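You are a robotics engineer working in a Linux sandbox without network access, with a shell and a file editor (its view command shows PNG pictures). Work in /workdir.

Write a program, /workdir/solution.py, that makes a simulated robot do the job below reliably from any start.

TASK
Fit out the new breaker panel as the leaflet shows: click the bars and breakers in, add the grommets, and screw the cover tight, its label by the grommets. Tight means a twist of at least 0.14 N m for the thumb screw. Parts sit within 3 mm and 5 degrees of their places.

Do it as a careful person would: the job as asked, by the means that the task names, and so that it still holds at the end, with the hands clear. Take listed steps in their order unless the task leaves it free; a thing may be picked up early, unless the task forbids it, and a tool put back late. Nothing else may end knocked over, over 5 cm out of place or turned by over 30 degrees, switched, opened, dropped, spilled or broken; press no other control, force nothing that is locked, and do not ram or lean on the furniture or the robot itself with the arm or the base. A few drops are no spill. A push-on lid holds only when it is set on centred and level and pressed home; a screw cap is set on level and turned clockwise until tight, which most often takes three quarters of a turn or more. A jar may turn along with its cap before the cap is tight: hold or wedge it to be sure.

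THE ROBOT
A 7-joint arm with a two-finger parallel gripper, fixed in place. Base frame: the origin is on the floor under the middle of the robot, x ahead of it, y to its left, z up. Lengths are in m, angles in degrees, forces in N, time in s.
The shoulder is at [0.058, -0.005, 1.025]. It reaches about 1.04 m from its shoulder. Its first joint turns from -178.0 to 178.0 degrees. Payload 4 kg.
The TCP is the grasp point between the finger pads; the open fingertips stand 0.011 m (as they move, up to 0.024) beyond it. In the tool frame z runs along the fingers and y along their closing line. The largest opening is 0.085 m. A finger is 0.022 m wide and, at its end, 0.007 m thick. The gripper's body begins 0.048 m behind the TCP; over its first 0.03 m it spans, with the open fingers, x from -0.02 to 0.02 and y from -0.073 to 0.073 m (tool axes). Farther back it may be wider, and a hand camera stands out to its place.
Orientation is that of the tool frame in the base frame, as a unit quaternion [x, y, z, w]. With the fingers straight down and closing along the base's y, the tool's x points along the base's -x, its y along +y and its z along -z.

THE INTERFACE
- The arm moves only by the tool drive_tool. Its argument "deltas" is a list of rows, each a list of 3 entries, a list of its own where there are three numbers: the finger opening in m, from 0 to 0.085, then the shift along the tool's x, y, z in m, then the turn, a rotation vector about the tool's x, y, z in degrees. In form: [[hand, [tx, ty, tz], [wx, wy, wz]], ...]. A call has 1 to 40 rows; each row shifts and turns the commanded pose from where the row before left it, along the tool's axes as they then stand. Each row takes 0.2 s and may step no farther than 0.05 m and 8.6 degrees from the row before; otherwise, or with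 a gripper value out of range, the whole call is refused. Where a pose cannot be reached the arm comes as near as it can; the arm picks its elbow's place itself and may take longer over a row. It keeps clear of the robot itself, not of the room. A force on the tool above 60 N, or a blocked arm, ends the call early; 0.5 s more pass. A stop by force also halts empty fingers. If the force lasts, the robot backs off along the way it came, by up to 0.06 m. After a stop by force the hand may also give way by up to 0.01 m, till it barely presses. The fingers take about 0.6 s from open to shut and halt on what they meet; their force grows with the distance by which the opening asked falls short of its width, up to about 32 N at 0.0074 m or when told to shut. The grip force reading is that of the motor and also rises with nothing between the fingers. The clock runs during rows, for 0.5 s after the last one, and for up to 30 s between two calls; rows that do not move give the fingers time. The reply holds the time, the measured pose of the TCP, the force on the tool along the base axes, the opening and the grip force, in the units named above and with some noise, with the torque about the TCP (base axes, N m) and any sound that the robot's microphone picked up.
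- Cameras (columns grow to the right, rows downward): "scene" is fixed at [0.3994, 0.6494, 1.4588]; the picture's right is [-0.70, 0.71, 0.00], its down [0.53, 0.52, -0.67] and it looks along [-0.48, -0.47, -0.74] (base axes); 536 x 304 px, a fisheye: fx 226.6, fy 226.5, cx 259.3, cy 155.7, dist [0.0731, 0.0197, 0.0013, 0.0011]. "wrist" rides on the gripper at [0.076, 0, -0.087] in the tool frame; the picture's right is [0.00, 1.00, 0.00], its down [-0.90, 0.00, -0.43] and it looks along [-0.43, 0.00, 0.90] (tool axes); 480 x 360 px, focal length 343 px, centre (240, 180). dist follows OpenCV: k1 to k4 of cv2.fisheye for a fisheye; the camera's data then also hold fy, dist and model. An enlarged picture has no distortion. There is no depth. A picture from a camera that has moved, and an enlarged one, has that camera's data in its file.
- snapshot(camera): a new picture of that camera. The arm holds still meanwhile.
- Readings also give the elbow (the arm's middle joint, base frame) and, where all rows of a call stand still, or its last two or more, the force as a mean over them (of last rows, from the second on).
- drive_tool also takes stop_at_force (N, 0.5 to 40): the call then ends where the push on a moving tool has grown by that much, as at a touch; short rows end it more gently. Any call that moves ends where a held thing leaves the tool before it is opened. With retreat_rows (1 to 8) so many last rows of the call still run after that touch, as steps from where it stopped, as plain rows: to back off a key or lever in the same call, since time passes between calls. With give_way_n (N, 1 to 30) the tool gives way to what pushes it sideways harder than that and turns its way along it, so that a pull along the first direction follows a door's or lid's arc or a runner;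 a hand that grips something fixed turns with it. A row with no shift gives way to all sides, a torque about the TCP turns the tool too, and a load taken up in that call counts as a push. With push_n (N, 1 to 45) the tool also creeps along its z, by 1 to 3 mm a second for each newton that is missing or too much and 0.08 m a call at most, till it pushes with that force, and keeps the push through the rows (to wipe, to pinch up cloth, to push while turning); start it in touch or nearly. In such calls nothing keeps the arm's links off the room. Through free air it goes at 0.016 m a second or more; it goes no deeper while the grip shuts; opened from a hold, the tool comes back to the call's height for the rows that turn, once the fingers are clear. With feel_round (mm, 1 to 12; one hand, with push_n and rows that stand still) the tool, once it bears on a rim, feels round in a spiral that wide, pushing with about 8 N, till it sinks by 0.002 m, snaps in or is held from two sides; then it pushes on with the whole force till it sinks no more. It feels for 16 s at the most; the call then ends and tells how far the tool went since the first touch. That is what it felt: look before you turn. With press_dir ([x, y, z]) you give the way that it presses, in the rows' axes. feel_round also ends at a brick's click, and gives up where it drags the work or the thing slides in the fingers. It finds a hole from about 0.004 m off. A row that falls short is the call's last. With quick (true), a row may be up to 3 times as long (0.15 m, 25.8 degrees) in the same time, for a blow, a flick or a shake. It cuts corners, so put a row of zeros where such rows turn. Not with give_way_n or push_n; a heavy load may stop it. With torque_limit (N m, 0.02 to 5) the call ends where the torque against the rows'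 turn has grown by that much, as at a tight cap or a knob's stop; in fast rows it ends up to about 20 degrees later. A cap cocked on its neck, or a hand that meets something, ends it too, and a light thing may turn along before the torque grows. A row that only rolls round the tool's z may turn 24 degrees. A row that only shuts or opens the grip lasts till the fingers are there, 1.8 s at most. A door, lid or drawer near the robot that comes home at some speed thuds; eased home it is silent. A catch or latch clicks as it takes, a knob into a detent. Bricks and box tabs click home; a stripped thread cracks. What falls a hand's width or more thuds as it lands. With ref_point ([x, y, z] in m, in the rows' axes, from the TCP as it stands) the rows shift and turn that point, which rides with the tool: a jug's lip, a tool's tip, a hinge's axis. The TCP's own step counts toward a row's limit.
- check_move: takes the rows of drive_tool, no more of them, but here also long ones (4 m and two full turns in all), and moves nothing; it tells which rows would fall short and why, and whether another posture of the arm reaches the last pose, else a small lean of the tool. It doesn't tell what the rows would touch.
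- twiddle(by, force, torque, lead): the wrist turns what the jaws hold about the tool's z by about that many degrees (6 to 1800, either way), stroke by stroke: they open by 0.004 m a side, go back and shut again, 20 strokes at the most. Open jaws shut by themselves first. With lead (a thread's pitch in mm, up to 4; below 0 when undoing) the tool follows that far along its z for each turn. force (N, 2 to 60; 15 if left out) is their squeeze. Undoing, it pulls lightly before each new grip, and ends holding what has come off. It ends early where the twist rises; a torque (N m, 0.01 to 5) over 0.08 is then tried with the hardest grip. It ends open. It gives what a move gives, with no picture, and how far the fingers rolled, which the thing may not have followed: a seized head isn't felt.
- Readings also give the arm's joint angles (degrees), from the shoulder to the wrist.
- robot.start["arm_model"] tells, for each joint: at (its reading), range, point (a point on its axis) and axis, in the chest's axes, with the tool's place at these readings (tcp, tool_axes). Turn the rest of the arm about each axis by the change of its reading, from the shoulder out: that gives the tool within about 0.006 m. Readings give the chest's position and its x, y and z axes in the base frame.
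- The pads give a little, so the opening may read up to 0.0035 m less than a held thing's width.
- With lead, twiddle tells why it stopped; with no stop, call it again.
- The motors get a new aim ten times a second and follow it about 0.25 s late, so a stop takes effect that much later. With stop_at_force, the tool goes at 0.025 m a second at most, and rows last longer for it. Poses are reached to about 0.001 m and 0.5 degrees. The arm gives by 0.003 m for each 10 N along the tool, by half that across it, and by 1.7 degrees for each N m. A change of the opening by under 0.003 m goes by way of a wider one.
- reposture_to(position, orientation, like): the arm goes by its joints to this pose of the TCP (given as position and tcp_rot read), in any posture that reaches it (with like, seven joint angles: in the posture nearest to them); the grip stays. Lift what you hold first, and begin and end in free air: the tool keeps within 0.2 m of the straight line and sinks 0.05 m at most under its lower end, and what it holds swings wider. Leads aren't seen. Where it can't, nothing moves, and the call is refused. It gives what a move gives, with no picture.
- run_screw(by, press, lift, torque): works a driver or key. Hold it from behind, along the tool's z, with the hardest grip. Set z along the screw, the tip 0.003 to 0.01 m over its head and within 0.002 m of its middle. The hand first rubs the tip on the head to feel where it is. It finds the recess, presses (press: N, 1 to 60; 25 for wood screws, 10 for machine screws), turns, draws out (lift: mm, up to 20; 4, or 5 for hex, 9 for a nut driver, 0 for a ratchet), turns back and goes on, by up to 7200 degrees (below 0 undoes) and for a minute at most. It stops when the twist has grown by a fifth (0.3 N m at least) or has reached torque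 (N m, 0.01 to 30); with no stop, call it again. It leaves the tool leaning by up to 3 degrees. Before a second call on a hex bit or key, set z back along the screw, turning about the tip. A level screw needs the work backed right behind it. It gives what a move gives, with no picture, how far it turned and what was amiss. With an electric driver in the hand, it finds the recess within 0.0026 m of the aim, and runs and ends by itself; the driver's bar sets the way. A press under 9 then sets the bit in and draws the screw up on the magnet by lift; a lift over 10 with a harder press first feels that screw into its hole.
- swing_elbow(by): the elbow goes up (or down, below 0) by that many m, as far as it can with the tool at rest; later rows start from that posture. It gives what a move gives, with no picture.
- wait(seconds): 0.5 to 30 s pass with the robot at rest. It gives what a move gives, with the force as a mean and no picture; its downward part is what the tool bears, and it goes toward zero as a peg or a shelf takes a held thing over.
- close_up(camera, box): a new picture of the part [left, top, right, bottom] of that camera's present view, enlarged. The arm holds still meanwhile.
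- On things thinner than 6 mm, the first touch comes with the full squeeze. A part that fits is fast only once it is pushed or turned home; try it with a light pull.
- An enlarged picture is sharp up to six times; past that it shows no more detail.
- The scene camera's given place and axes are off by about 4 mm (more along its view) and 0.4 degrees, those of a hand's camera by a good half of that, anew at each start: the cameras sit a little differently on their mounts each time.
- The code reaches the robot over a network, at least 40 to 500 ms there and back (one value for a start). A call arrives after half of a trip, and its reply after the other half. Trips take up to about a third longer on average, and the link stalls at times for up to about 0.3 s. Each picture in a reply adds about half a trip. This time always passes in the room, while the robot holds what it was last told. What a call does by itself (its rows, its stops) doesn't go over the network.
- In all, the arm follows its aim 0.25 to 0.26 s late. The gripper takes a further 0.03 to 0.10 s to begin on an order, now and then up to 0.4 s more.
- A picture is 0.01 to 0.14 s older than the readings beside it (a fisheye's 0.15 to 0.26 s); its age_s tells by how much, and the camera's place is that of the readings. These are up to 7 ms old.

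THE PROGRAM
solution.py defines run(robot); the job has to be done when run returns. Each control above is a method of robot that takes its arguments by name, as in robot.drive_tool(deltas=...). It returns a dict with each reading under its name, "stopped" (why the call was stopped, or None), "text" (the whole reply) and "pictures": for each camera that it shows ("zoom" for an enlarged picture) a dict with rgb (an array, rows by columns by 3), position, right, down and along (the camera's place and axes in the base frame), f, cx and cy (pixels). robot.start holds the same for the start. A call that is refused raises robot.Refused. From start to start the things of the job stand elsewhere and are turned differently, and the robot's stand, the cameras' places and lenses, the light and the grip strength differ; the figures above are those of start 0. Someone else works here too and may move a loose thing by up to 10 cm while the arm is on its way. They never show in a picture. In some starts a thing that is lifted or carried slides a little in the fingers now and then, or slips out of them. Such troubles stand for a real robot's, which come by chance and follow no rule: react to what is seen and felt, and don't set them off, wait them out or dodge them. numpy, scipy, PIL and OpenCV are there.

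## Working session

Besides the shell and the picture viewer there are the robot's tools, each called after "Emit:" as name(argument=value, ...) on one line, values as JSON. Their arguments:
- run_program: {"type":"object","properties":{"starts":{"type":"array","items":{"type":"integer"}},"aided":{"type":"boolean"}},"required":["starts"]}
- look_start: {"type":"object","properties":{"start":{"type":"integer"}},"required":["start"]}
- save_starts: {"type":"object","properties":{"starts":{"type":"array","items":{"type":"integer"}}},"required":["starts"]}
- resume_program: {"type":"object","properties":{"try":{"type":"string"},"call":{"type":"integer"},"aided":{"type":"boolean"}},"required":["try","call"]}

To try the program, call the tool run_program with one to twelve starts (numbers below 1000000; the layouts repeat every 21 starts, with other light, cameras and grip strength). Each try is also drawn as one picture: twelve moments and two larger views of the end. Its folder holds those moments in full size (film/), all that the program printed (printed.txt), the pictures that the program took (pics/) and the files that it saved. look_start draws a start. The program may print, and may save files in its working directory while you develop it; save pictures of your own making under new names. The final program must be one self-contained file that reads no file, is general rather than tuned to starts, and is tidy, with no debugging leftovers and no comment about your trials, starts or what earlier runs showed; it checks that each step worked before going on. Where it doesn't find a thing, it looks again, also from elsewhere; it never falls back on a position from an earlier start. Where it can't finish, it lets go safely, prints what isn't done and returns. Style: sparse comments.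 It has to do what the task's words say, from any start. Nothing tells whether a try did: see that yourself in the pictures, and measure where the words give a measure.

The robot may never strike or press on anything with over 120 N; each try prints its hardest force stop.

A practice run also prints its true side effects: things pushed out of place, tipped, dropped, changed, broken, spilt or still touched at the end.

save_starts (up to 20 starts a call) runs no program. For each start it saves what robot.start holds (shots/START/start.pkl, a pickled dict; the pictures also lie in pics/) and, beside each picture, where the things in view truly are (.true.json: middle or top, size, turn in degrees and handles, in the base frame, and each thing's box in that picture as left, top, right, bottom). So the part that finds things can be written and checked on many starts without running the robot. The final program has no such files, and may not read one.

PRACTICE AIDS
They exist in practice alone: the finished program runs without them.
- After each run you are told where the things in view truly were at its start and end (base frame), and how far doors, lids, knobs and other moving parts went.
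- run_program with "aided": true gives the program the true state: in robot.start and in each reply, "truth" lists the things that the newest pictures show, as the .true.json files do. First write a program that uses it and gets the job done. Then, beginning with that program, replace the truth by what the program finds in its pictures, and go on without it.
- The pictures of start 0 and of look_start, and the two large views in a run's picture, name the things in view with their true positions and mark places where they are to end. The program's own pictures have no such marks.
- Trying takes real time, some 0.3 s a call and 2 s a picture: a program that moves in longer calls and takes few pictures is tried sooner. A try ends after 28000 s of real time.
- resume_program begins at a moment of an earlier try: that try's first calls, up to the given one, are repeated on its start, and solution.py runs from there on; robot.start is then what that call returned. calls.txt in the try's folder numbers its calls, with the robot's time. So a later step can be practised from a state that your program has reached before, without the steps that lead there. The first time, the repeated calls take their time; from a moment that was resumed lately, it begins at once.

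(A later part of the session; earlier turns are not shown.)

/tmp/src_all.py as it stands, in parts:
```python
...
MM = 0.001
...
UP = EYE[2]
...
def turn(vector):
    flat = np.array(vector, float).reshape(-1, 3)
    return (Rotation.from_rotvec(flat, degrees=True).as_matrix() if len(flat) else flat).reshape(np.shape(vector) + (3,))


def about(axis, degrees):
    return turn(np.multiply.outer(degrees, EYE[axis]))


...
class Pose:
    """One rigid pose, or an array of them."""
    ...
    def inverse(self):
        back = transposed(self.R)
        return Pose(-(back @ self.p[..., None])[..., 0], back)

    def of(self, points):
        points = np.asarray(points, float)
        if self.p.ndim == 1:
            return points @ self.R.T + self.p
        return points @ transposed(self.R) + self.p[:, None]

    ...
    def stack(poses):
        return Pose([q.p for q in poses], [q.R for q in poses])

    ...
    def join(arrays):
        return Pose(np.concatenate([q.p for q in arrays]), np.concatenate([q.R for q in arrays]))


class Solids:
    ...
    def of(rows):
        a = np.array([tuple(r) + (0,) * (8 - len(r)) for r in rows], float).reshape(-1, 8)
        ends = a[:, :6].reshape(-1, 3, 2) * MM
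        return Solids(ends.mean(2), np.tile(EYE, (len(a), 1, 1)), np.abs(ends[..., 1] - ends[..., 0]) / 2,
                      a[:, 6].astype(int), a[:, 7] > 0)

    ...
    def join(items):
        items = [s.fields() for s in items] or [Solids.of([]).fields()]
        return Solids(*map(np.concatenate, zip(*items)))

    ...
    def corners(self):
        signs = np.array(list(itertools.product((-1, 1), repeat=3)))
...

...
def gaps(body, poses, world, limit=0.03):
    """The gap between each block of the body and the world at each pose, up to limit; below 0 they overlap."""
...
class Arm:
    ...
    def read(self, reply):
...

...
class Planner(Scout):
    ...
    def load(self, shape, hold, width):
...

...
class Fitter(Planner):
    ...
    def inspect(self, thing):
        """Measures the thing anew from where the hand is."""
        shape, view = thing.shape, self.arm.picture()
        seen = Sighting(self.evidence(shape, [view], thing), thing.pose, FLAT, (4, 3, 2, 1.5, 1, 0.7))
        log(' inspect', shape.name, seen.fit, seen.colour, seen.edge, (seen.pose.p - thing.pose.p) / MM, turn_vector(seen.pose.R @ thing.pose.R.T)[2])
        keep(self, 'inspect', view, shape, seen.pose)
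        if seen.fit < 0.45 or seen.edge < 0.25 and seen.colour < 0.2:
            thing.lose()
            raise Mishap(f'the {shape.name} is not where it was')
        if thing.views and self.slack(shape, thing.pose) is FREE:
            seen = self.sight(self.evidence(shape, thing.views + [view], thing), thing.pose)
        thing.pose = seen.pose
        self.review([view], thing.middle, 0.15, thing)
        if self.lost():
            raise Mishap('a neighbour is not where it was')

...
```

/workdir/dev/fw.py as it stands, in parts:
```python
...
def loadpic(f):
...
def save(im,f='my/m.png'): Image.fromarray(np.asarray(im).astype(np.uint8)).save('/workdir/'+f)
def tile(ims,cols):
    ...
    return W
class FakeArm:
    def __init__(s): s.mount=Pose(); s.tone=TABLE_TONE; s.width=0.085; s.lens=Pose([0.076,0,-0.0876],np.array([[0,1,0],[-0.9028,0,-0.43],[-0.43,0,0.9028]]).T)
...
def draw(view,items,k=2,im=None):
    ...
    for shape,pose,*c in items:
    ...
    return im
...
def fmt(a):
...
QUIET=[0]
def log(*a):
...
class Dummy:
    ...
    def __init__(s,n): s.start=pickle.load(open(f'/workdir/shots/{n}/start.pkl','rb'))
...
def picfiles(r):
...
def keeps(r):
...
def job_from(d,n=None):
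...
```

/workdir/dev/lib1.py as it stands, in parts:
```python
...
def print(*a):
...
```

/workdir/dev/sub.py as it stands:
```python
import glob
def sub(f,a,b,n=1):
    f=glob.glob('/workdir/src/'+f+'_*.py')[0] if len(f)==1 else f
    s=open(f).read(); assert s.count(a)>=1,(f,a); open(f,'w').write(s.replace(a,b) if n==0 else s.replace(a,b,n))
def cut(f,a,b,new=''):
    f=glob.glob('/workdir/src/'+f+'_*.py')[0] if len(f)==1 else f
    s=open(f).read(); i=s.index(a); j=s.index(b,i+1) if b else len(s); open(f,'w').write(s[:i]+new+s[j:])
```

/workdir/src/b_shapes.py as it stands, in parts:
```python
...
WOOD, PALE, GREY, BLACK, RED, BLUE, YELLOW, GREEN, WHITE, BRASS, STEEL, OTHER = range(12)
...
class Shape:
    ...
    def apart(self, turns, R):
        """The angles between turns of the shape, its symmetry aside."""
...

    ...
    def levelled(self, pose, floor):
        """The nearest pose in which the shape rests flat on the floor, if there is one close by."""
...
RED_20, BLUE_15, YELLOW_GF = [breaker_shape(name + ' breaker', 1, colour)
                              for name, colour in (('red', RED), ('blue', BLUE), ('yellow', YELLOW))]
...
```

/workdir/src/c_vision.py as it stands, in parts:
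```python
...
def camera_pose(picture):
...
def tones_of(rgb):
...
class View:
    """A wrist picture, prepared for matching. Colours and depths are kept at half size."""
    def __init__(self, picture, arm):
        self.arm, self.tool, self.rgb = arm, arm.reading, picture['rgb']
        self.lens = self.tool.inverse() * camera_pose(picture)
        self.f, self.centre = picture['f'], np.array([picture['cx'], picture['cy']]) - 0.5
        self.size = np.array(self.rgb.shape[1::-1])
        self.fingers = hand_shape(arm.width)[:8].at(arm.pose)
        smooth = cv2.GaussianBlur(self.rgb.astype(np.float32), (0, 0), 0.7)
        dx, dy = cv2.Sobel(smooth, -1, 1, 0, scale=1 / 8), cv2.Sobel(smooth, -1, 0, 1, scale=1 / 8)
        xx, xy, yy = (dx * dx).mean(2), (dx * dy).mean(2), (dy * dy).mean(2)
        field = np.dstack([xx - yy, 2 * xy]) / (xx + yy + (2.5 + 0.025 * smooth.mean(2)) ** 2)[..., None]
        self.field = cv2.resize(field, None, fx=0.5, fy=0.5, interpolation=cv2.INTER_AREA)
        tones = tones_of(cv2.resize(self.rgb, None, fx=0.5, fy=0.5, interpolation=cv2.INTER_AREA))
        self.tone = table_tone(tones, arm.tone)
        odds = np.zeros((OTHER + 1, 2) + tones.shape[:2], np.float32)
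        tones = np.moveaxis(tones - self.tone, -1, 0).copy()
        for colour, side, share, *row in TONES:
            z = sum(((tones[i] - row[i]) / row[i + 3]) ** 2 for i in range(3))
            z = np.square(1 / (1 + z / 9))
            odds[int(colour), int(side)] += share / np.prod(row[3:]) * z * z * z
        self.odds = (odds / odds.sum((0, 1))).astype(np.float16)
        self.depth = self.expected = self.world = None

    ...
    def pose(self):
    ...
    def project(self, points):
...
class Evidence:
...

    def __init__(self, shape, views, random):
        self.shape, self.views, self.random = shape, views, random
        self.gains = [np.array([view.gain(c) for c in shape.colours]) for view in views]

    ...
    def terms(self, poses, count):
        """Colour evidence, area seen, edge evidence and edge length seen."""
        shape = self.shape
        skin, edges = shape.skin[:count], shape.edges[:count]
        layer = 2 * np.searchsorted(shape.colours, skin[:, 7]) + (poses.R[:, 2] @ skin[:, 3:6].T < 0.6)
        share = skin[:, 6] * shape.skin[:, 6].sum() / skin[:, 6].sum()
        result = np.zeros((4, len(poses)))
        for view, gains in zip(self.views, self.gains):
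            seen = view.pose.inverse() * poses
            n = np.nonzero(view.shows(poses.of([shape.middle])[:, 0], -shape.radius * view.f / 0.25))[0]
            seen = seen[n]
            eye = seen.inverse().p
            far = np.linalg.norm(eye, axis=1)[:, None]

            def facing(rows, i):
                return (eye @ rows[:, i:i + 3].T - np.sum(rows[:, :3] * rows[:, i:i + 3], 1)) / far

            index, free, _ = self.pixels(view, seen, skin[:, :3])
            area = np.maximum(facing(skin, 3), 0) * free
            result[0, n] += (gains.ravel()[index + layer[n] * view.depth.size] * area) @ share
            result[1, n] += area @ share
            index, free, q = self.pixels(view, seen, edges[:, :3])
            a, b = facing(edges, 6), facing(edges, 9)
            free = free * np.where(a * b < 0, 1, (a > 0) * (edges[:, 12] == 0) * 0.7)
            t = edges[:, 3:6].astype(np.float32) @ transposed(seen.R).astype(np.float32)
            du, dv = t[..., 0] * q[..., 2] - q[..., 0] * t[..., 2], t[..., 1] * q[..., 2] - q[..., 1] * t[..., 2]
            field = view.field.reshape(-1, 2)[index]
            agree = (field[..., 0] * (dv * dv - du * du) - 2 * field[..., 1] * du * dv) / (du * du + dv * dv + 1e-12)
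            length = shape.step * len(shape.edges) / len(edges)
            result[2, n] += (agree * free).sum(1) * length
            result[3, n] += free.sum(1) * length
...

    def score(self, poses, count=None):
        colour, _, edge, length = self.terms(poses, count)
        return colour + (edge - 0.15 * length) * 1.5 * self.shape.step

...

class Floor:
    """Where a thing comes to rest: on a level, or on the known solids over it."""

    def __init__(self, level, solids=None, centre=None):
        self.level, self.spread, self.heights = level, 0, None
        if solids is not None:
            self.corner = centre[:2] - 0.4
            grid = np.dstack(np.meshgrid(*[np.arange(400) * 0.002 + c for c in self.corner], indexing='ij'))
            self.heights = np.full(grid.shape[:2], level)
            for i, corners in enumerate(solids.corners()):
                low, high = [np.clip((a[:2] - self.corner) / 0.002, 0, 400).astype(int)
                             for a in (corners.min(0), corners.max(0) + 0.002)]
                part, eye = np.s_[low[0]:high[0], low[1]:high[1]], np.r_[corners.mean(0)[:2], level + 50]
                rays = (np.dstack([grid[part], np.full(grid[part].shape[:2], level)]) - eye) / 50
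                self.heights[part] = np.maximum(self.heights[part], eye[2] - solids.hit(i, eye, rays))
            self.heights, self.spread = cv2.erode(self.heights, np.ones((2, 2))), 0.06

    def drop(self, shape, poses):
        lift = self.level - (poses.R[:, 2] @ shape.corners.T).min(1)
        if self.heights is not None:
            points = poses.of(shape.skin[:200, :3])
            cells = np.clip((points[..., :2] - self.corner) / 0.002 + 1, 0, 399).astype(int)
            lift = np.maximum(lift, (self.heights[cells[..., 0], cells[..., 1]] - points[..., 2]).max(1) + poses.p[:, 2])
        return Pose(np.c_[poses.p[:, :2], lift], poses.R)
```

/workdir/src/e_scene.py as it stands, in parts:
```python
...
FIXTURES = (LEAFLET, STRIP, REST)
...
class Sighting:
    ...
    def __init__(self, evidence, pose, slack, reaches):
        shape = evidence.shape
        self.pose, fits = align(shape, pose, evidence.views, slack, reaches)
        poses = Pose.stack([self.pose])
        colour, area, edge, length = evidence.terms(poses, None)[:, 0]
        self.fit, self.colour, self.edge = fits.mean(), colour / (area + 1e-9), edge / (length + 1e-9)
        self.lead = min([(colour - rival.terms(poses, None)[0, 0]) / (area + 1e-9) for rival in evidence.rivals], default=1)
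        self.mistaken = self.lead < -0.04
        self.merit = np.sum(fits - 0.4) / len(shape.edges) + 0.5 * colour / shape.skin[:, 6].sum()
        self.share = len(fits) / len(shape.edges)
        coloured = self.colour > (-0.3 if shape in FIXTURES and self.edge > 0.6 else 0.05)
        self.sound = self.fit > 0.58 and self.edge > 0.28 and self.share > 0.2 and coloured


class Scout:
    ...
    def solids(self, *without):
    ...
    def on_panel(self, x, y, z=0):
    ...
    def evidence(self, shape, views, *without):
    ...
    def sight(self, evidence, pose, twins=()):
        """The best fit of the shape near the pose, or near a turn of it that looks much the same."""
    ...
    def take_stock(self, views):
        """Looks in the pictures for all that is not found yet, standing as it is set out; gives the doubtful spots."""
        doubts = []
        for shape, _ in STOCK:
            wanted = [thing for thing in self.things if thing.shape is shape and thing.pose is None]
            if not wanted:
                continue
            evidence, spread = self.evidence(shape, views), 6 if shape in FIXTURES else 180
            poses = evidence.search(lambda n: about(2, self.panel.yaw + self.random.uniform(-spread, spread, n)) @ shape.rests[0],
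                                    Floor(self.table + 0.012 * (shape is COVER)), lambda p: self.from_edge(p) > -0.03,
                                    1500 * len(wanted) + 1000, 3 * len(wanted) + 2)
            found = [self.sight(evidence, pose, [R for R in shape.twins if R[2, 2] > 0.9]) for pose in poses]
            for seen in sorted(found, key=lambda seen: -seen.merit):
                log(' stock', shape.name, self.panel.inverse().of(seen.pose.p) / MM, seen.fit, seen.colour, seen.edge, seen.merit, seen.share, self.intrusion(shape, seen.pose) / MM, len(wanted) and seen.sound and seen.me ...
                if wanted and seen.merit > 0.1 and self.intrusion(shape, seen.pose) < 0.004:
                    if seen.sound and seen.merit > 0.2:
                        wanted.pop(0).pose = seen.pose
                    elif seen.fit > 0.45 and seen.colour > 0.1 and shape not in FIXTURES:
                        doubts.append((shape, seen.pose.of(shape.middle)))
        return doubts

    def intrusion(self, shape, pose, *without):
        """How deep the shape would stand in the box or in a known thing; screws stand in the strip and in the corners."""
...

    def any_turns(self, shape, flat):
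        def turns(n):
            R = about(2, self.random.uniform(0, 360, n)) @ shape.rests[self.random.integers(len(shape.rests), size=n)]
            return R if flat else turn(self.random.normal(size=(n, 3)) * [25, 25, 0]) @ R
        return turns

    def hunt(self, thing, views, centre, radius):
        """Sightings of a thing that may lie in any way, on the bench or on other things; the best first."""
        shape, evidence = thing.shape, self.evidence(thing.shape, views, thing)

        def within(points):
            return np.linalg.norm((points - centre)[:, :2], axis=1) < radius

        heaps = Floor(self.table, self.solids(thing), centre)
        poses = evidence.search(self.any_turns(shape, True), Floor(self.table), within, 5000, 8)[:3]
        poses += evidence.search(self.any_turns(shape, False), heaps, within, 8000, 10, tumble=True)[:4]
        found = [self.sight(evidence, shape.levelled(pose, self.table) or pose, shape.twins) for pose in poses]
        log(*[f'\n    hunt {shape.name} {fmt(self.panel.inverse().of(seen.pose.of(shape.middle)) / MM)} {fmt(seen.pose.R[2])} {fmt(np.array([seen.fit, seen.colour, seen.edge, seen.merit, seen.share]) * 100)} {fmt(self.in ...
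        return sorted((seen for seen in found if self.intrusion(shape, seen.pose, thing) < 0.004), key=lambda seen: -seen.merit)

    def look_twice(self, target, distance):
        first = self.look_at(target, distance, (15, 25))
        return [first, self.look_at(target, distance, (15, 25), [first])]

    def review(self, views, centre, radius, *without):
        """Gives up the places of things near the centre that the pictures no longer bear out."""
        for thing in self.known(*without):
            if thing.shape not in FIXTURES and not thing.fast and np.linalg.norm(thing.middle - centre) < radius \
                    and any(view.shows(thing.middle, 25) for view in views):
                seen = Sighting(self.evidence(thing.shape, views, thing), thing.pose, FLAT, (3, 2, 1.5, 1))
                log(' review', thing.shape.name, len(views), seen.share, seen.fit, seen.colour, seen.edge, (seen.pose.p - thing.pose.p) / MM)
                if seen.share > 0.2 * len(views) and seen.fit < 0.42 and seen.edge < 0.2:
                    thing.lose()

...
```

```bash
cd /workdir/dev; python3 - <<'EOF'
from sub import *
sub('e',"self.mistaken = self.lead < -0.04","self.mistaken = self.lead < -0.02")
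sub('e',"self.share > 0.2 and coloured","self.share > 0.2 and coloured and not self.mistaken")
sub('e',"elif seen.fit > 0.45 and seen.colour > 0.1 and shape not in FIXTURES:","elif seen.fit > 0.45 and seen.colour > 0.1 and not seen.mistaken and shape not in FIXTURES:")
sub('e',"if seen.share > 0.2 * len(views) and seen.fit < 0.42 and seen.edge < 0.2:","if seen.share > 0.2 * len(views) and (seen.fit < 0.42 and seen.edge < 0.2 or seen.lead < -0.2):")
sub('g',"if seen.fit < 0.45 or seen.edge < 0.25 and seen.colour < 0.2:","if seen.fit < 0.45 or seen.edge < 0.25 and seen.colour < 0.2 or seen.lead < -0.1:")
EOF
cat > t47.py <<'EOF'
exec(open('/workdir/dev/fw.py').read())
r='/workdir/runs/018_start61'; d=keeps(r)[-1]
s=job_from(d); s.arm.width=0.085; pf=picfiles(r)
t=[t for t in s.things if t.shape is BLUE_15 and not t.placed][0]; t.pose=None
def view(c):
    pic=loadpic(pf[c]); s.arm.reading=camera_pose(pic)*s.arm.lens.inverse(); return View(pic,s.arm)
vs=[view(c) for c in sorted(pf) if 366<c<376]
ev=s.evidence(BLUE_15,vs,t); ims=[]
for v,g in zip(vs[:4],ev.gains):
    u=v.project(s.on_panel(69,51,91))[0]; x,y=(np.clip(u,100,[380,260])).astype(int)
    up=lambda a:cv2.resize(a,None,fx=2,fy=2,interpolation=cv2.INTER_NEAREST)
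    grey=lambda a:np.dstack([up((np.clip(a,0,1)*255).astype(np.uint8))]*3)
    for im in (v.rgb,grey(np.linalg.norm(v.field,axis=2)),grey(g[1].max(0)/2+.5),grey(g[0].max(0)/2+.5)): ims.append(cv2.resize(im[y-100:y+100,x-100:x+100],None,fx=1.5,fy=1.5))
save(tile(ims,4)); print(BLUE_15.colours,len(vs))
EOF
OMP_NUM_THREADS=1 python3 t47.py
```

```text
[np.int64(3), np.int64(5), np.int64(10)] 4
```

View /workdir/my/m.png

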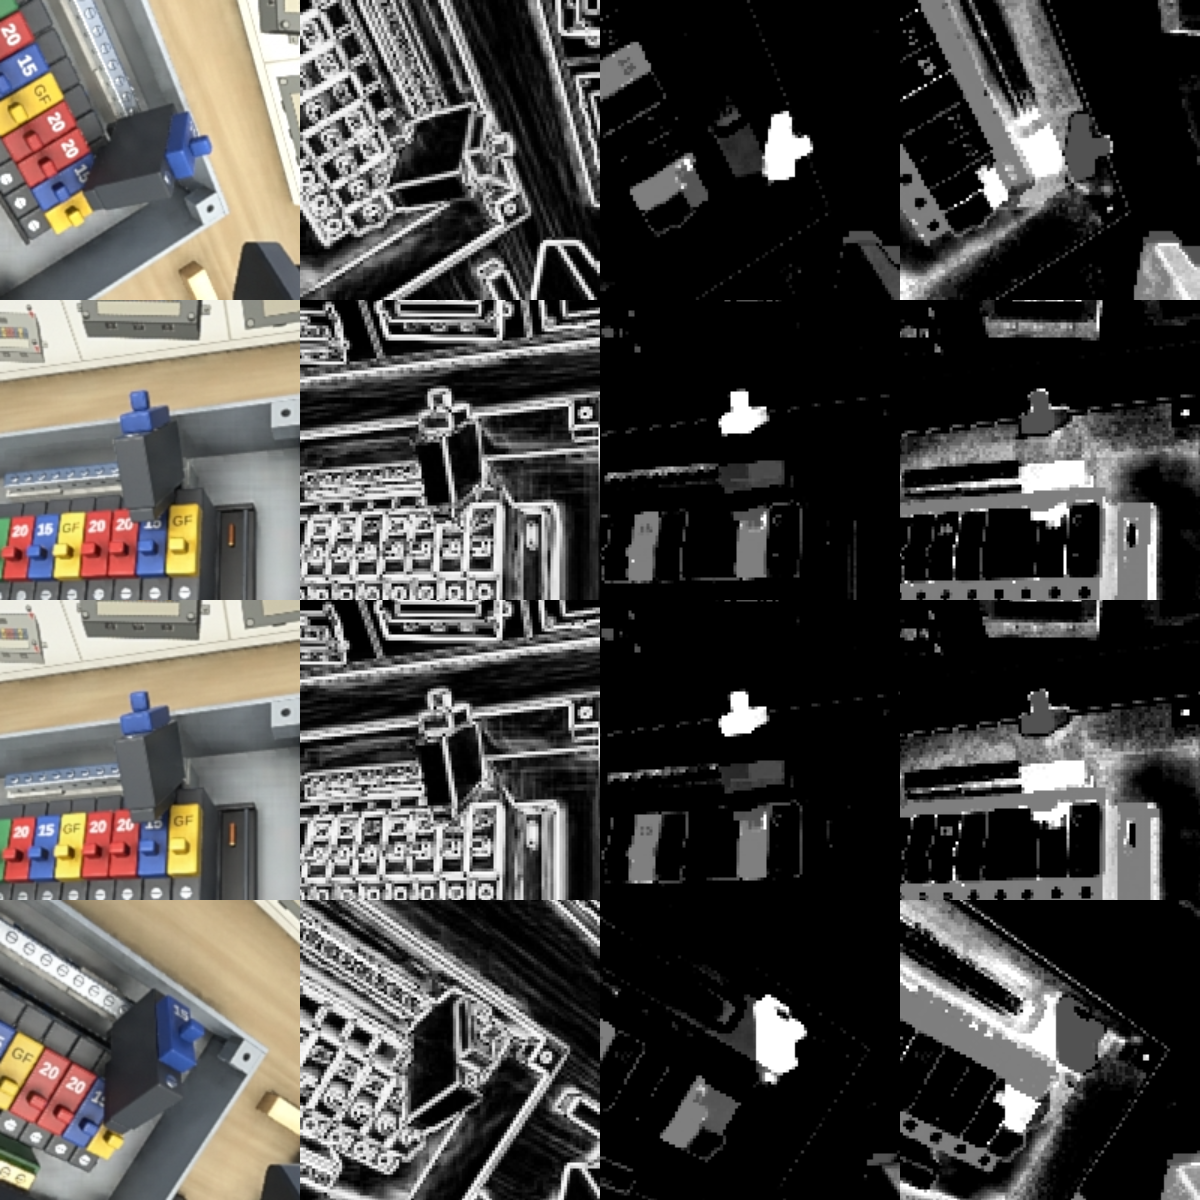

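```bash
cd /workdir/dev; python3 - <<'EOF'
from sub import *
sub('c',"""        tones = tones_of(cv2.resize(self.rgb""","""        self.busy = np.linalg.norm(self.field, axis=2).ravel()
        tones = tones_of(cv2.resize(self.rgb""")
sub('c','"""Colour evidence, area seen, edge evidence and edge length seen."""','"""Colour evidence, area seen, edge evidence, edge length seen and the plain area that shows edges."""')
sub('c',"result = np.zeros((4, len(poses)))","result = np.zeros((5, len(poses)))")
sub('c',"""            result[1, n] += area @ share
""","""            result[1, n] += area @ share
            result[4, n] += (view.busy[index] * area) @ (share * (skin[:, 7] == BLACK))
""")
cut('c',"    def score(self, poses, count=None):","class Floor:",'''    def score(self, poses, count):
        colour, _, edge, length, busy = np.concatenate(
            [self.terms(poses[first:first + 4000], count) for first in range(0, len(poses), 4000)], 1)
        return colour + (edge - 0.15 * length) * 1.5 * self.shape.step - self.clutter * busy

    def guesses(self, count, turns, floor, within):
        """Poses that put a random telling point of the shape on a random pixel of its colour."""
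        shape, random, poses = self.shape, self.random, []
        anchors = shape.skin[shape.skin[:, 7] == shape.key]
        maps = []
        for view, gains in zip(self.views, self.gains):
            gain = cv2.blur(gains[shape.colours.index(shape.key)].max(0), (2, 2)) * (view.depth > 0.01)
            v, u = np.nonzero(gain > 0.3)
            rays = view.rays(np.c_[u, v] * 2 + 0.5)
            keep = within(view.pose.p + rays * ((floor.level + 0.03 - view.pose.p[2]) / rays[:, 2])[:, None])
            maps.append((rays[keep], gain[v, u][keep] ** 2 / view.f ** 2))
        whole = sum(weights.sum() for _, weights in maps)
        for view, (rays, weights) in zip(self.views, maps):
            n = int(count * weights.sum() / (whole + 1e-12))
            if n:
                rays, R = rays[random.choice(len(rays), n, p=weights / weights.sum())], turns(n)
                rows = anchors[random.integers(len(anchors), size=(n, 5))]
                facing = -np.einsum('nki,nji,nj->nk', rows[..., 3:6], R, rays) + random.random((n, 5))
                arm = np.einsum('nij,nj->ni', R, rows[np.arange(n), facing.argmax(1), :3])
                height = floor.level - (R[:, 2] @ shape.corners.T).min(1) + floor.spread * random.random(n)
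                for _ in range(2):
                    reach = (height + arm[:, 2] - view.pose.p[2]) / rays[:, 2]
                    guess = Pose(view.pose.p + rays * reach[:, None] - arm, R)
                    height = floor.drop(shape, guess).p[:, 2]
                poses.append(floor.drop(shape, guess))
        return Pose.join(poses) if poses else None

    def climb(self, poses, floor, tumble, sizes):
        """Improves each pose by random steps of these sizes."""
        shape, random, n, tries = self.shape, self.random, len(poses), 36
        for size in sizes:
            trial = poses[np.repeat(np.arange(n), tries)]
            spin = random.normal(size=(n * tries, 3)) * [tumble, tumble, 1] * size * min(1.5 / shape.radius ** 0.7, 14)
            spin[1::tries] = 180 * (trial.R[1::tries, :, 2] if tumble else UP)
            shift = random.normal(size=(n * tries, 3)) * size * (0.002 + 0.16 * shape.corners.std(0))
            spin[::tries], shift[::tries], shift[1::tries] = 0, 0, 0
            spin[2::3] *= 0.2
            R = turn(spin) @ trial.R
            middle = trial.of([shape.middle])[:, 0] + np.einsum('nij,nj->ni', trial.R, shift)
            trial = floor.drop(shape, Pose(middle - R @ shape.middle, R))
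            scores = self.score(trial, 110 if size > 0.25 else 260).reshape(n, tries)
            poses = trial[np.arange(n) * tries + scores.argmax(1)]
        return poses, scores.max(1)

    def unlike(self, poses, scores, count, crowd):
        """The best poses that differ from each other, with no more than a crowd of them at one place."""
        middles, chosen = poses.of([self.shape.middle])[:, 0], []
        for i in np.argsort(-scores)[:400 + 8 * count]:
            close = np.linalg.norm(middles[chosen] - middles[i], axis=1) < 0.5 * self.shape.radius + 0.005
            alike = self.shape.apart(poses.R[chosen], poses.R[i]) < 25
            if not (close & alike).any() and close.sum() < crowd and len(chosen) < count:
                chosen.append(i)
        return poses[chosen]

    def search(self, turns, floor, within, count=3000, keep=8, tumble=False):
        """The likeliest poses, the best first."""
        poses, sizes = self.guesses(count, turns, floor, within), (1, 0.8, 0.6, 0.45, 0.3, 0.2, 0.13, 0.08)
        if poses is None:
            return []
        scores = self.score(poses, 70)
        if tumble:
            poses, scores = self.climb(self.unlike(poses, scores, 10 * keep, 5 * keep), floor, tumble, (1, 1, 0.8, 0.6, 0.5))
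        poses, scores = self.climb(self.unlike(poses, scores, keep, 2 + 4 * tumble), floor, tumble, sizes * (1 + tumble))
        return [poses[i] for i in np.argsort(-scores) if scores[i] > 0]


''')
sub('c',"""    def __init__(self, shape, views, random):
        self.shape, self.views, self.random = shape, views, random
""","""    def __init__(self, shape, views, random):
        self.shape, self.views, self.random, self.clutter = shape, views, random, 1.0 * (shape.radius > 0.04)
""")
cut('c',"    def drop(self, shape, poses):",None,'''    def drop(self, shape, poses):
        """The poses, moved up or down till they touch; on a heap they may sink in a little."""
        height = self.level - (poses.R[:, 2] @ shape.corners.T).min(1)
        if self.heights is not None:
            points = poses.of(shape.skin[:120, :3])
            cells = np.clip((points[..., :2] - self.corner) / 0.002 + 1, 0, 399).astype(int)
            top = (self.heights[cells[..., 0], cells[..., 1]] - points[..., 2]).max(1) + poses.p[:, 2]
            height = np.maximum(height, np.clip(poses.p[:, 2], top - 0.012, top + 0.002))
        return Pose(np.c_[poses.p[:, :2], height], poses.R)

''')
sub('e',"colour, area, edge, length = evidence.terms(poses, None)[:, 0]","colour, area, edge, length, busy = evidence.terms(poses, None)[:, 0]")
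cut('e',"    def any_turns(","    def look_twice(",'''    def any_turns(self, shape, flat):
        def turns(n):
            R = about(2, self.random.uniform(0, 360, n)) @ shape.rests[self.random.integers(len(shape.rests), size=n)]
            return R if flat else turn(self.random.normal(size=(n, 3)) * self.random.choice((8, 30, 60), (n, 1)) * [1, 1, 0]) @ R
        return turns

    def hunt(self, thing, views, centre, radius):
        """Sightings of a thing that may lie in any way, on the bench or on other things; the best first."""
        shape, evidence = thing.shape, self.evidence(thing.shape, views, thing)

        def within(points):
            return np.linalg.norm((points - centre)[:, :2], axis=1) < radius

        heaps = Floor(self.table, self.solids(thing), centre)
        poses = evidence.search(self.any_turns(shape, True), Floor(self.table), within, 5000, 8)[:3]
        poses += evidence.search(self.any_turns(shape, False), heaps, within, 30000, 10, tumble=True)[:5]
        found = [self.sight(evidence, shape.levelled(pose, self.table) or pose, shape.twins) for pose in poses]
        log(*[f'\\n    hunt {shape.name} {fmt(self.panel.inverse().of(seen.pose.of(shape.middle)) / MM)} {fmt(seen.pose.R[2])} {fmt(np.array([seen.fit, seen.colour, seen.edge, seen.merit, seen.share]) * 100)} {fmt(self.intrusion(shape, seen.pose, thing) / MM)}' for seen in found])
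        found = [seen for seen in found if not seen.mistaken and self.intrusion(shape, seen.pose, thing) < 0.009]
        return sorted(found, key=lambda seen: -seen.merit)

''')
EOF
cat > t48.py <<'EOF'
exec(open('/workdir/dev/fw.py').read())
r='/workdir/runs/018_start61'; d=keeps(r)[-1]
s=job_from(d); s.arm.width=0.085; pf=picfiles(r)
t=[t for t in s.things if t.shape is BLUE_15 and not t.placed][0]; t.pose=None
def view(c):
    pic=loadpic(pf[c]); s.arm.reading=camera_pose(pic)*s.arm.lens.inverse(); return View(pic,s.arm)
vs=[view(c) for c in sorted(pf) if 366<c<376]; QUIET[0]=1
for V in (vs[:2],vs[2:],vs):
  for k in range(4):
    t0=time.time(); f=s.hunt(t,V,s.on_panel(69,5,30),0.2)[0]
    print(s.panel.inverse().of(f.pose.of(BLUE_15.middle))/MM,f.pose.R[2],'%.2f %.2f %.2f %.2f'%(f.fit,f.colour,f.edge,f.merit),s.intrusion(BLUE_15,f.pose,t)/MM,time.time()-t0)
EOF
OMP_NUM_THREADS=1 python3 t48.py;  cat /tmp/t20_all.txt | grep -v "no way" | grep -v final | sed -n 27,100p
```

```text
[69.19 51.37 90.64] [-0.01 -0.79  0.61] 0.82 0.20 0.42 0.54 8.003052140521005 5.511653184890747
[69.01 51.24 90.7 ] [-0.02 -0.8   0.61] 0.82 0.21 0.42 0.56 8.019796982064081 5.5709264278411865
[69.01 51.23 90.71] [-0.02 -0.8   0.61] 0.82 0.21 0.42 0.56 8.018551021389436 5.457765340805054
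[69.02 51.22 90.69] [-0.02 -0.79  0.61] 0.81 0.22 0.41 0.55 8.006165369767881 4.175073146820068
[69.03 50.59 90.62] [-0.02 -0.8   0.6 ] 0.80 0.20 0.38 0.53 8.695119489594072 4.736964464187622
[69.28 50.71 90.5 ] [-0.01 -0.8   0.6 ] 0.80 0.22 0.38 0.52 8.693454438446954 4.400250673294067
[69.53 50.77 90.41] [-0.   -0.8   0.61] 0.78 0.21 0.39 0.50 8.720083940696968 6.176527500152588
[69.21 51.11 90.67] [-0.01 -0.79  0.62] 0.79 0.21 0.37 0.53 8.084787687178698 6.2480103969573975
[68.97 51.06 90.8 ] [-0.02 -0.79  0.61] 0.81 0.21 0.38 1.07 8.069260955196903 9.346462726593018
[69.03 51.21 90.75] [-0.02 -0.79  0.61] 0.80 0.22 0.38 1.09 7.880763484159748 9.427575826644897
[69.37 51.19 90.66] [-0.01 -0.79  0.61] 0.79 0.21 0.39 1.03 8.160287718455821 9.763007402420044
[69.02 51.19 90.74] [-0.02 -0.79  0.61] 0.80 0.22 0.38 1.09 7.925472988133272 8.603336095809937
LAYOUT 7
slide ground bar 73 0.012 0.004 [1.2 1.2 1.2 1.2 1.2] 0.0911 from [-71.8 -136.7 7.5] [-21.2 -21.3 0.0] [-0.083 0.259 -0.962] to [-112.2 -155.2 6.6] 5.21e-15
   11.7s
move grommet [-75.0 -175.0 -0.4] cost 3.81 w 0.03 hold [0.0 0.0 30.6] [0.000 0.000 -1.000] lean 0.000115 0.000115
move cover [-400.0 50.0 7.6] cost 7.33 w 0.008 hold [-39.0 52.0 27.3] [0.866 0.000 -0.500] lean 60 60
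LAYOUT 8
slide grommet 56 0.03 0.004 [0.9 1.0 1.0 1.0 1.0] 0.3 from [73.3 -113.4 8.3] [0.0 -30.0 0.0] [-0.131 0.483 -0.866] to [72.1 -135.7 11.6] 1.17e-14
move grommet [-250.0 -100.0 -0.4] cost 3.95 w 0.03 hold [0.0 0.0 32.6] [0.000 0.000 -1.000] lean 0.000115 0.000115
   25.6s
LAYOUT 9
slide neutral bar 73 0.012 0.004 [0.540 0.540 0.540 0.540 0.540] 0.0911 from [-108.4 -214.8 6.9] [21.3 21.2 0.0] [0.130 -0.005 -0.991] to [-98.9 -193.5 6.6] 7.6e-15
slide neutral bar 89 0.012 0.004 [0.503 0.503 0.503 0.503 0.503] 0.0911 from [-101.4 -193.3 4.4] [21.3 21.2 0.0] [0.000 0.000 -1.000] to [-77.6 -172.3 6.6] 7.6e-15
slide neutral bar 89 0.012 0.004 [0.523 0.523 0.523 0.575 0.575] 0.0911 from [-86.2 -172.0 4.4] [-30.0 0.1 0.0] [0.000 0.000 -1.000] to [-107.6 -172.2 6.6] 7.6e-15
slide neutral bar 83 0.012 0.004 [0.545 0.545 0.545 0.564 0.564] 0.0911 from [-103.8 -172.5 4.4] [-0.1 -30.0 0.0] [0.000 0.000 -1.000] to [-107.7 -202.2 6.6] 7.6e-15
slide neutral bar 88 0.012 0.004 [0.572 0.572 0.572 0.572 0.572] 0.0911 from [-112.4 -202.3 6.0] [21.3 21.2 0.0] [-0.130 0.005 -0.991] to [-86.4 -181.1 6.6] 7.6e-15
   155.0s
slide ground bar 16 0.012 0.004 [15.2 17.6 17.8 inf inf] inf from [-134.6 -126.7 8.6] [-30.0 0.1 0.0] [-0.050 0.331 -0.942] to [-112.2 -118.1 6.6] 1.59e-14
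slide ground bar 9 0 0 [15.2 17.5 17.8 inf inf] 9.2 from [1.8 -107.5 8.1] [-37.6 -5.7 0.0] [-0.251 0.312 -0.916] to [-119.9 -122.6 6.6] -1.05
slide ground bar 12 0.012 0.004 [6.2 6.7 6.7 15.3 17.5] 0.0911 from [-164.9 -129.1 14.9] [42.3 -42.5 0.0] [-0.398 0.403 -0.824] to [-77.6 -165.1 6.6] 1.53e-14
   38.1s
move red breaker [-350.0 -100.0 -0.4] cost 5.12 w 0.044 hold [5.0 0.0 73.3] [-0.259 0.000 -0.966] lean 15 15
move cover [-400.0 -25.0 7.6] cost 9.58 w 0.008 hold [35.5 52.0 25.3] [-0.866 0.000 -0.500] lean 59.9 60
LAYOUT 10
slide ground bar 44 0.012 0.004 [1.4 1.7 1.7 1.7 2.4] 0.224 from [-107.8 -128.1 10.3] [0.0 -30.0 0.0] [-0.252 0.323 -0.912] to [-105.5 -158.2 6.6] 4.08e-16
```

```bash
cd /workdir/dev; cat t43.py; cat >> t48.py <<'EOF'
EOF
cat > t49.py <<'EOF'
exec(open('/workdir/dev/t48.py').read().split('for V in')[0])
f=s.hunt(t,vs,s.on_panel(69,5,30),0.2)[0]; w=s.solids(t)
for i in range(len(w)):
    g=gaps(BLUE_15.solids,Pose.stack([f.pose]),w[i:i+1])[0]
    if g.min()<0.001: print(i,g/MM,s.panel.inverse().of(w.centre[i])/MM,w.half[i]/MM)
print(s.panel.inverse().of(f.pose.of(BLUE_15.solids[:1].corners()[0]))/MM)
ims=[]
for v in vs:
    u=v.project(f.pose.of(BLUE_15.middle))[0]; im=draw(v,[(BLUE_15,f.pose)],4); x,y=(np.clip(u,65,[415,295])*4).astype(int); ims.append(im[y-260:y+260,x-260:x+260])
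save(tile([ims[0],ims[1],ims[3]],3))
EOF
OMP_NUM_THREADS=1 python3 t49.py; grep -A12 "LAYOUT 9" /tmp/t20_all.txt | cut -c1-220
```

```text
exec(open('/workdir/dev/fw.py').read())
s=job_from(pickle.load(open(f'/workdir/my/lay_9.pkl','rb'))); seat=s.seats[0]; sh=seat.shape; g=grips_of(sh)
world=s.solids(); goal=s.panel*Pose(seat.spot)
k=np.nonzero((g.poses.R[:,2,2]<-0.45)&(np.abs(g.poses.R[:,1,1])>0.9))[0]
rows=[]
for i,R in enumerate(sh.same):
    tools=sh.turned(goal,R)*g.poses[k]; st=s.arm.strain(tools); st2=s.arm.strain(tools.raised(0.045)); room=s.room(tools,0.012,world); q,span=s.arm.posture(tools)
    gp=gaps(hand_shape(0.018),tools,world,0.011)
    for j in range(len(k)): rows.append((max(st[j],st2[j]),room[j]/MM,g.lever[k[j]]/MM,round(between(tools.R[j][:,2],-UP)),(s.panel.inverse().of(tools[j].backed(-0.0243).p)/MM).round(),(tools.R[j][:,2]@s.panel.R).round(2),span[j],q[j].round(),gp[j].argmin()))
seen=set()
for r in sorted(rows,key=lambda r:-r[1]):
    key=(r[3],round(r[4][0]/12),tuple(r[5]))
    if r[0]<1.3 and key not in seen: seen.add(key); print(*map(fmt,r))
56 [-8.12 30.   30.  ] [66.5  -0.   38.75] [ 9.   38.   24.75]
57 [-1.78 30.   30.  ] [66.5  -0.   68.75] [ 9.   22.    5.25]
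65 [-1.8 30.  30. ] [85.5   0.   38.75] [ 9.   38.   24.75]
66 [-1.62 30.   30.  ] [85.5   0.   68.75] [ 9.   22.    5.25]
[[ 61.51   0.05  99.77]
 [ 61.    39.37 129.84]
 [ 59.5   46.2   39.41]
 [ 58.98  85.51  69.49]
 [ 79.5    0.49  99.5 ]
 [ 78.99  39.81 129.58]
 [ 77.49  46.64  39.15]
 [ 76.98  85.95  69.22]]
LAYOUT 9
slide neutral bar 73 0.012 0.004 [0.540 0.540 0.540 0.540 0.540] 0.0911 from [-108.4 -214.8 6.9] [21.3 21.2 0.0] [0.130 -0.005 -0.991] to [-98.9 -193.5 6.6] 7.6e-15
slide neutral bar 89 0.012 0.004 [0.503 0.503 0.503 0.503 0.503] 0.0911 from [-101.4 -193.3 4.4] [21.3 21.2 0.0] [0.000 0.000 -1.000] to [-77.6 -172.3 6.6] 7.6e-15
slide neutral bar 89 0.012 0.004 [0.523 0.523 0.523 0.575 0.575] 0.0911 from [-86.2 -172.0 4.4] [-30.0 0.1 0.0] [0.000 0.000 -1.000] to [-107.6 -172.2 6.6] 7.6e-15
slide neutral bar 83 0.012 0.004 [0.545 0.545 0.545 0.564 0.564] 0.0911 from [-103.8 -172.5 4.4] [-0.1 -30.0 0.0] [0.000 0.000 -1.000] to [-107.7 -202.2 6.6] 7.6e-15
slide neutral bar 88 0.012 0.004 [0.572 0.572 0.572 0.572 0.572] 0.0911 from [-112.4 -202.3 6.0] [21.3 21.2 0.0] [-0.130 0.005 -0.991] to [-86.4 -181.1 6.6] 7.6e-15
   155.0s
slide ground bar 16 0.012 0.004 [15.2 17.6 17.8 inf inf] inf from [-134.6 -126.7 8.6] [-30.0 0.1 0.0] [-0.050 0.331 -0.942] to [-112.2 -118.1 6.6] 1.59e-14
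slide ground bar 9 0 0 [15.2 17.5 17.8 inf inf] 9.2 from [1.8 -107.5 8.1] [-37.6 -5.7 0.0] [-0.251 0.312 -0.916] to [-119.9 -122.6 6.6] -1.05
slide ground bar 12 0.012 0.004 [6.2 6.7 6.7 15.3 17.5] 0.0911 from [-164.9 -129.1 14.9] [42.3 -42.5 0.0] [-0.398 0.403 -0.824] to [-77.6 -165.1 6.6] 1.53e-14
move ground bar final cost 0.355 w 0.012 hold [0.0 0.0 28.8] [0.000 0.000 -1.000] lean 0.000115 0.000115
   38.1s
move main breaker final cost 0.514 w 0.044 hold [0.0 0.0 71.4] [0.000 0.000 -1.000] lean 0.000115 0.000115
```

View /workdir/my/m.png

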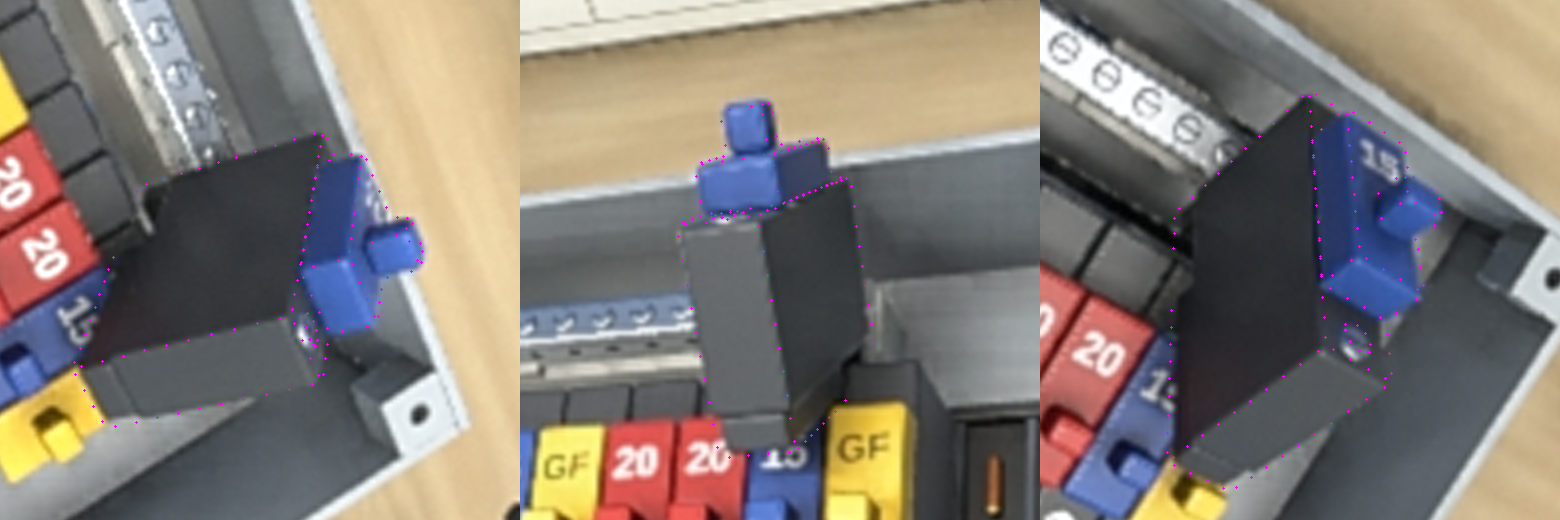

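```bash
cd /workdir/dev; sed -i 's/self.intrusion(shape, seen.pose, thing) < 0.009/self.intrusion(shape, seen.pose, thing) < 0.012/' ../src/e_scene.py; OMP_NUM_THREADS=1 python3 t43.py | head -24 | cut -c1-200; cat /tmp/t20_all.txt | grep -v "no way" | grep -v final | sed -n 50,100p | cut -c1-200
```

```text
1.08 2.67 2.19 30 [-2.0 65.0 43.0] [0.500 -0.000 -0.870] 0.727 [34.0 79.0 0.0 17.0 30.0 79.0 -83.0] 3
1.14 2.34 7.24 30 [7.0 65.0 42.0] [0.500 -0.000 -0.870] 0.729 [33.0 80.0 0.0 15.0 30.0 80.0 -82.0] 3
1.24 2.27 21.1 30 [21.0 65.0 42.0] [0.500 -0.000 -0.870] 0.732 [32.0 82.0 0.0 10.0 30.0 81.0 -80.0] 3
1.02 2.13 11.1 30 [-11.0 65.0 42.0] [0.500 -0.000 -0.870] 0.726 [35.0 78.0 0.0 19.0 30.0 79.0 -85.0] 0
1.17 1.51 40.7 23 [-41.0 65.0 43.0] [0.380 -0.000 -0.920] 0.729 [34.0 78.0 0.0 15.0 22.0 83.0 99.0] 0
0.927 0.737 24.9 38 [25.0 65.0 39.0] [0.610 -0.000 -0.790] 0.724 [35.0 80.0 0.0 20.0 38.0 76.0 -88.0] 5
0.841 0.676 9.8 38 [10.0 65.0 39.0] [0.610 -0.000 -0.790] 0.722 [36.0 79.0 0.0 22.0 38.0 76.0 -90.0] 5
0.618 0.655 28.8 60 [29.0 65.0 45.0] [0.870 -0.000 -0.500] 0.718 [41.0 85.0 0.0 25.0 63.0 77.0 -106.0] 7
0.79 0.636 0.255 38 [-0.0 65.0 39.0] [0.610 -0.000 -0.790] 0.72 [37.0 79.0 0.0 23.0 38.0 75.0 -91.0] 5
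0.58 0.623 55 60 [-55.0 65.0 48.0] [0.870 -0.000 -0.500] 0.717 [48.0 85.0 0.0 26.0 61.0 82.0 -109.0] 7
0.743 0.595 10.3 38 [-10.0 65.0 39.0] [0.610 -0.000 -0.790] 0.719 [37.0 78.0 0.0 24.0 39.0 75.0 88.0] 10
0.477 0.303 23 53 [-23.0 65.0 47.0] [0.790 -0.000 -0.610] 0.713 [43.0 81.0 0.0 28.0 54.0 77.0 76.0] 10
0.466 0.263 42.6 53 [-43.0 65.0 46.0] [0.790 -0.000 -0.610] 0.713 [45.0 81.0 0.0 28.0 54.0 78.0 75.0] 4
0.673 0.258 49.4 53 [49.0 65.0 46.0] [0.790 -0.000 -0.610] 0.719 [38.0 83.0 0.0 24.0 55.0 74.0 -99.0] 5
0.556 0.172 30.2 60 [-30.0 65.0 47.0] [0.870 -0.000 -0.500] 0.716 [46.0 84.0 0.0 27.0 61.0 80.0 71.0] 10
0.619 0.111 49.4 38 [-49.0 65.0 44.0] [0.610 -0.000 -0.790] 0.715 [41.0 77.0 0.0 27.0 39.0 76.0 85.0] 0
1.05 -0.00814 41.4 38 [41.0 65.0 44.0] [0.610 -0.000 -0.790] 0.728 [33.0 81.0 0.0 16.0 38.0 77.0 95.0] 0
1.21 -0.0723 64.1 38 [64.0 65.0 44.0] [0.610 -0.000 -0.790] 0.733 [32.0 84.0 0.0 9.0 37.0 79.0 99.0] 0
0.701 -0.0784 58.2 60 [58.0 65.0 47.0] [0.870 -0.000 -0.500] 0.72 [39.0 86.0 0.0 23.0 63.0 75.0 -104.0] 7
0.599 -0.0784 11.8 60 [12.0 65.0 41.0] [0.870 -0.000 -0.500] 0.717 [43.0 85.0 0.0 26.0 62.0 78.0 73.0] 6
0.581 -0.0784 4.24 60 [-4.0 65.0 41.0] [0.870 -0.000 -0.500] 0.717 [44.0 85.0 0.0 26.0 62.0 79.0 72.0] 10
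1.29 -0.117 22.7 23 [-23.0 65.0 42.0] [0.380 -0.000 -0.920] 0.732 [33.0 81.0 0.0 10.0 22.0 85.0 101.0] 0
1.05 -0.183 59.5 23 [-59.0 65.0 42.0] [0.380 -0.000 -0.920] 0.725 [35.0 77.0 0.0 19.0 22.0 81.0 97.0] 0
0.682 -0.205 29 38 [-29.0 65.0 44.0] [0.610 -0.000 -0.790] 0.717 [39.0 77.0 0.0 26.0 39.0 76.0 -93.0] 0
slide ground bar 44 0.012 0.004 [1.4 1.7 1.7 1.7 2.4] 0.224 from [-107.8 -128.1 10.3] [0.0 -30.0 0.0] [-0.252 0.323 -0.912] to [-105.5 -158.2 6.6] 4.08e-16
   11.0s
slide grommet 56 0.03 0.004 [1.1 1.2 1.2 1.2 1.2] 5.29e-16 from [117.5 -120.2 7.5] [42.5 -42.4 0.0] [0.259 0.428 -0.866] to [163.0 -153.6 11.6] 5.62e-15
   14.4s
LAYOUT 11
move blue breaker [-475.0 -100.0 -0.4] cost 5.18 w 0.044 hold [0.0 0.0 71.4] [0.000 0.000 -1.000] lean 0.000115 0.000115
move grommet [-75.0 -175.0 -0.4] cost 3.75 w 0.03 hold [0.0 0.0 30.6] [0.000 0.000 -1.000] lean 0.000115 0.000115
move cover [-400.0 -25.0 7.6] cost 11.2 w 0.045 hold [-137.5 11.3 17.1] [0.000 -0.707 -0.707] lean 45.2 45
LAYOUT 12
slide ground bar 10 0 0 [5.6 5.9 11.7 inf inf] 0.591 from [-134.5 -106.6 15.9] [10.2 -57.1 0.0] [-0.190 0.462 -0.866] to [-72.5 -135.7 6.6] 38.3
slide ground bar 4 0 0 [3.6 4.0 5.8 inf] 0.0911 from [-89.6 -115.0 10.0] [43.4 -38.5 0.0] [-0.084 0.184 -0.979] to [-30.2 -174.4 6.6] -9.32
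   37.2s
move grommet [-275.0 -50.0 -0.4] cost 7.15 w 0.03 hold [-0.0 -13.5 35.4] [0.000 0.500 -0.866] lean 30 30
move cover [-400.0 -25.0 7.6] cost 8.67 w 0.045 hold [-137.5 -0.9 19.3] [0.000 0.383 -0.924] lean 25.6 22.5
LAYOUT 13
slide ground bar 36 0.012 0.004 [1.8 1.8 1.9 2.0 2.0] 0.0911 from [-163.9 -118.8 6.8] [-0.0 -60.0 0.0] [0.383 -0.002 -0.924] to [-103.1 -179.1 6.6]
```

```bash
cd /workdir/dev; cat > t50.py <<'EOF'
exec(open('/workdir/dev/fw.py').read())
import os,collections
rows=collections.defaultdict(list)
for d in sorted(glob.glob('/workdir/shots/*')):
    n=int(d.split('/')[-1])
    for f in glob.glob(d+'/pics/*scene.true.json'):
        j=json.load(open(f)); j=j if isinstance(j,list) else j.get('things',j)
        for t in j:
            if 'box' in t['name'] or t['name']=='breaker panel' or 'enclos' in t['name']: rows[n%21].append((n,t.get('centre',t.get('top'))[:2],t['yaw']))
print(sorted(set(t['name'] for t in j)))
for r in sorted(glob.glob('/workdir/runs/01[5678]_start*')):
    try: d=keeps(r)[0]
    except Exception: continue
    n=int(r.split('start')[1]); P=Pose(*d['panel']); rows[n%21].append((n,'shoulder',(P.inverse().of(d['arm'][0])/MM).round().astype(int).tolist()))
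for k in sorted(rows): print(k,rows[k])
EOF
OMP_NUM_THREADS=1 python3 t50.py | cut -c1-250; cat /tmp/t20_all.txt | grep -v "no way" | grep -v final | sed -n 65,120p | cut -c1-200
```

```text
['breaker', 'cable grommet', 'double breaker', 'ground bar', 'main breaker', 'neutral bar', 'panel cover', 'thumb screw']
0 [(0, 'shoulder', [-457, -547, 284]), (21, 'shoulder', [-458, -548, 284])]
1 [(1, 'shoulder', [-451, -481, 284]), (22, 'shoulder', [-450, -480, 284]), (43, 'shoulder', [-449, -480, 285])]
5 [(5, 'shoulder', [-308, -547, 285])]
6 [(6, 'shoulder', [-307, -597, 284])]
7 [(49, 'shoulder', [-448, -481, 284])]
8 [(8, 'shoulder', [-258, -598, 284]), (29, 'shoulder', [-257, -598, 285])]
9 [(51, 'shoulder', [-308, -648, 284])]
10 [(10, 'shoulder', [-350, -431, 284])]
12 [(12, 'shoulder', [-308, -548, 284]), (33, 'shoulder', [-308, -548, 285])]
13 [(13, 'shoulder', [-307, -597, 284]), (34, 'shoulder', [-307, -597, 284])]
14 [(56, 'shoulder', [-458, -547, 284])]
15 [(15, 'shoulder', [-407, -548, 284])]
16 [(16, 'shoulder', [-258, -547, 285]), (37, 'shoulder', [-258, -547, 284])]
17 [(17, 'shoulder', [-307, -596, 284]), (38, 'shoulder', [-307, -597, 284])]
18 [(18, 'shoulder', [-309, -548, 284])]
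19 [(61, 'shoulder', [-407, -547, 284])]
20 [(20, 'shoulder', [-400, -432, 284]), (41, 'shoulder', [-400, -431, 284])]
slide ground bar 36 0.012 0.004 [1.8 1.8 1.9 2.0 2.0] 0.0911 from [-163.9 -118.8 6.8] [-0.0 -60.0 0.0] [0.383 -0.002 -0.924] to [-103.1 -179.1 6.6]
```

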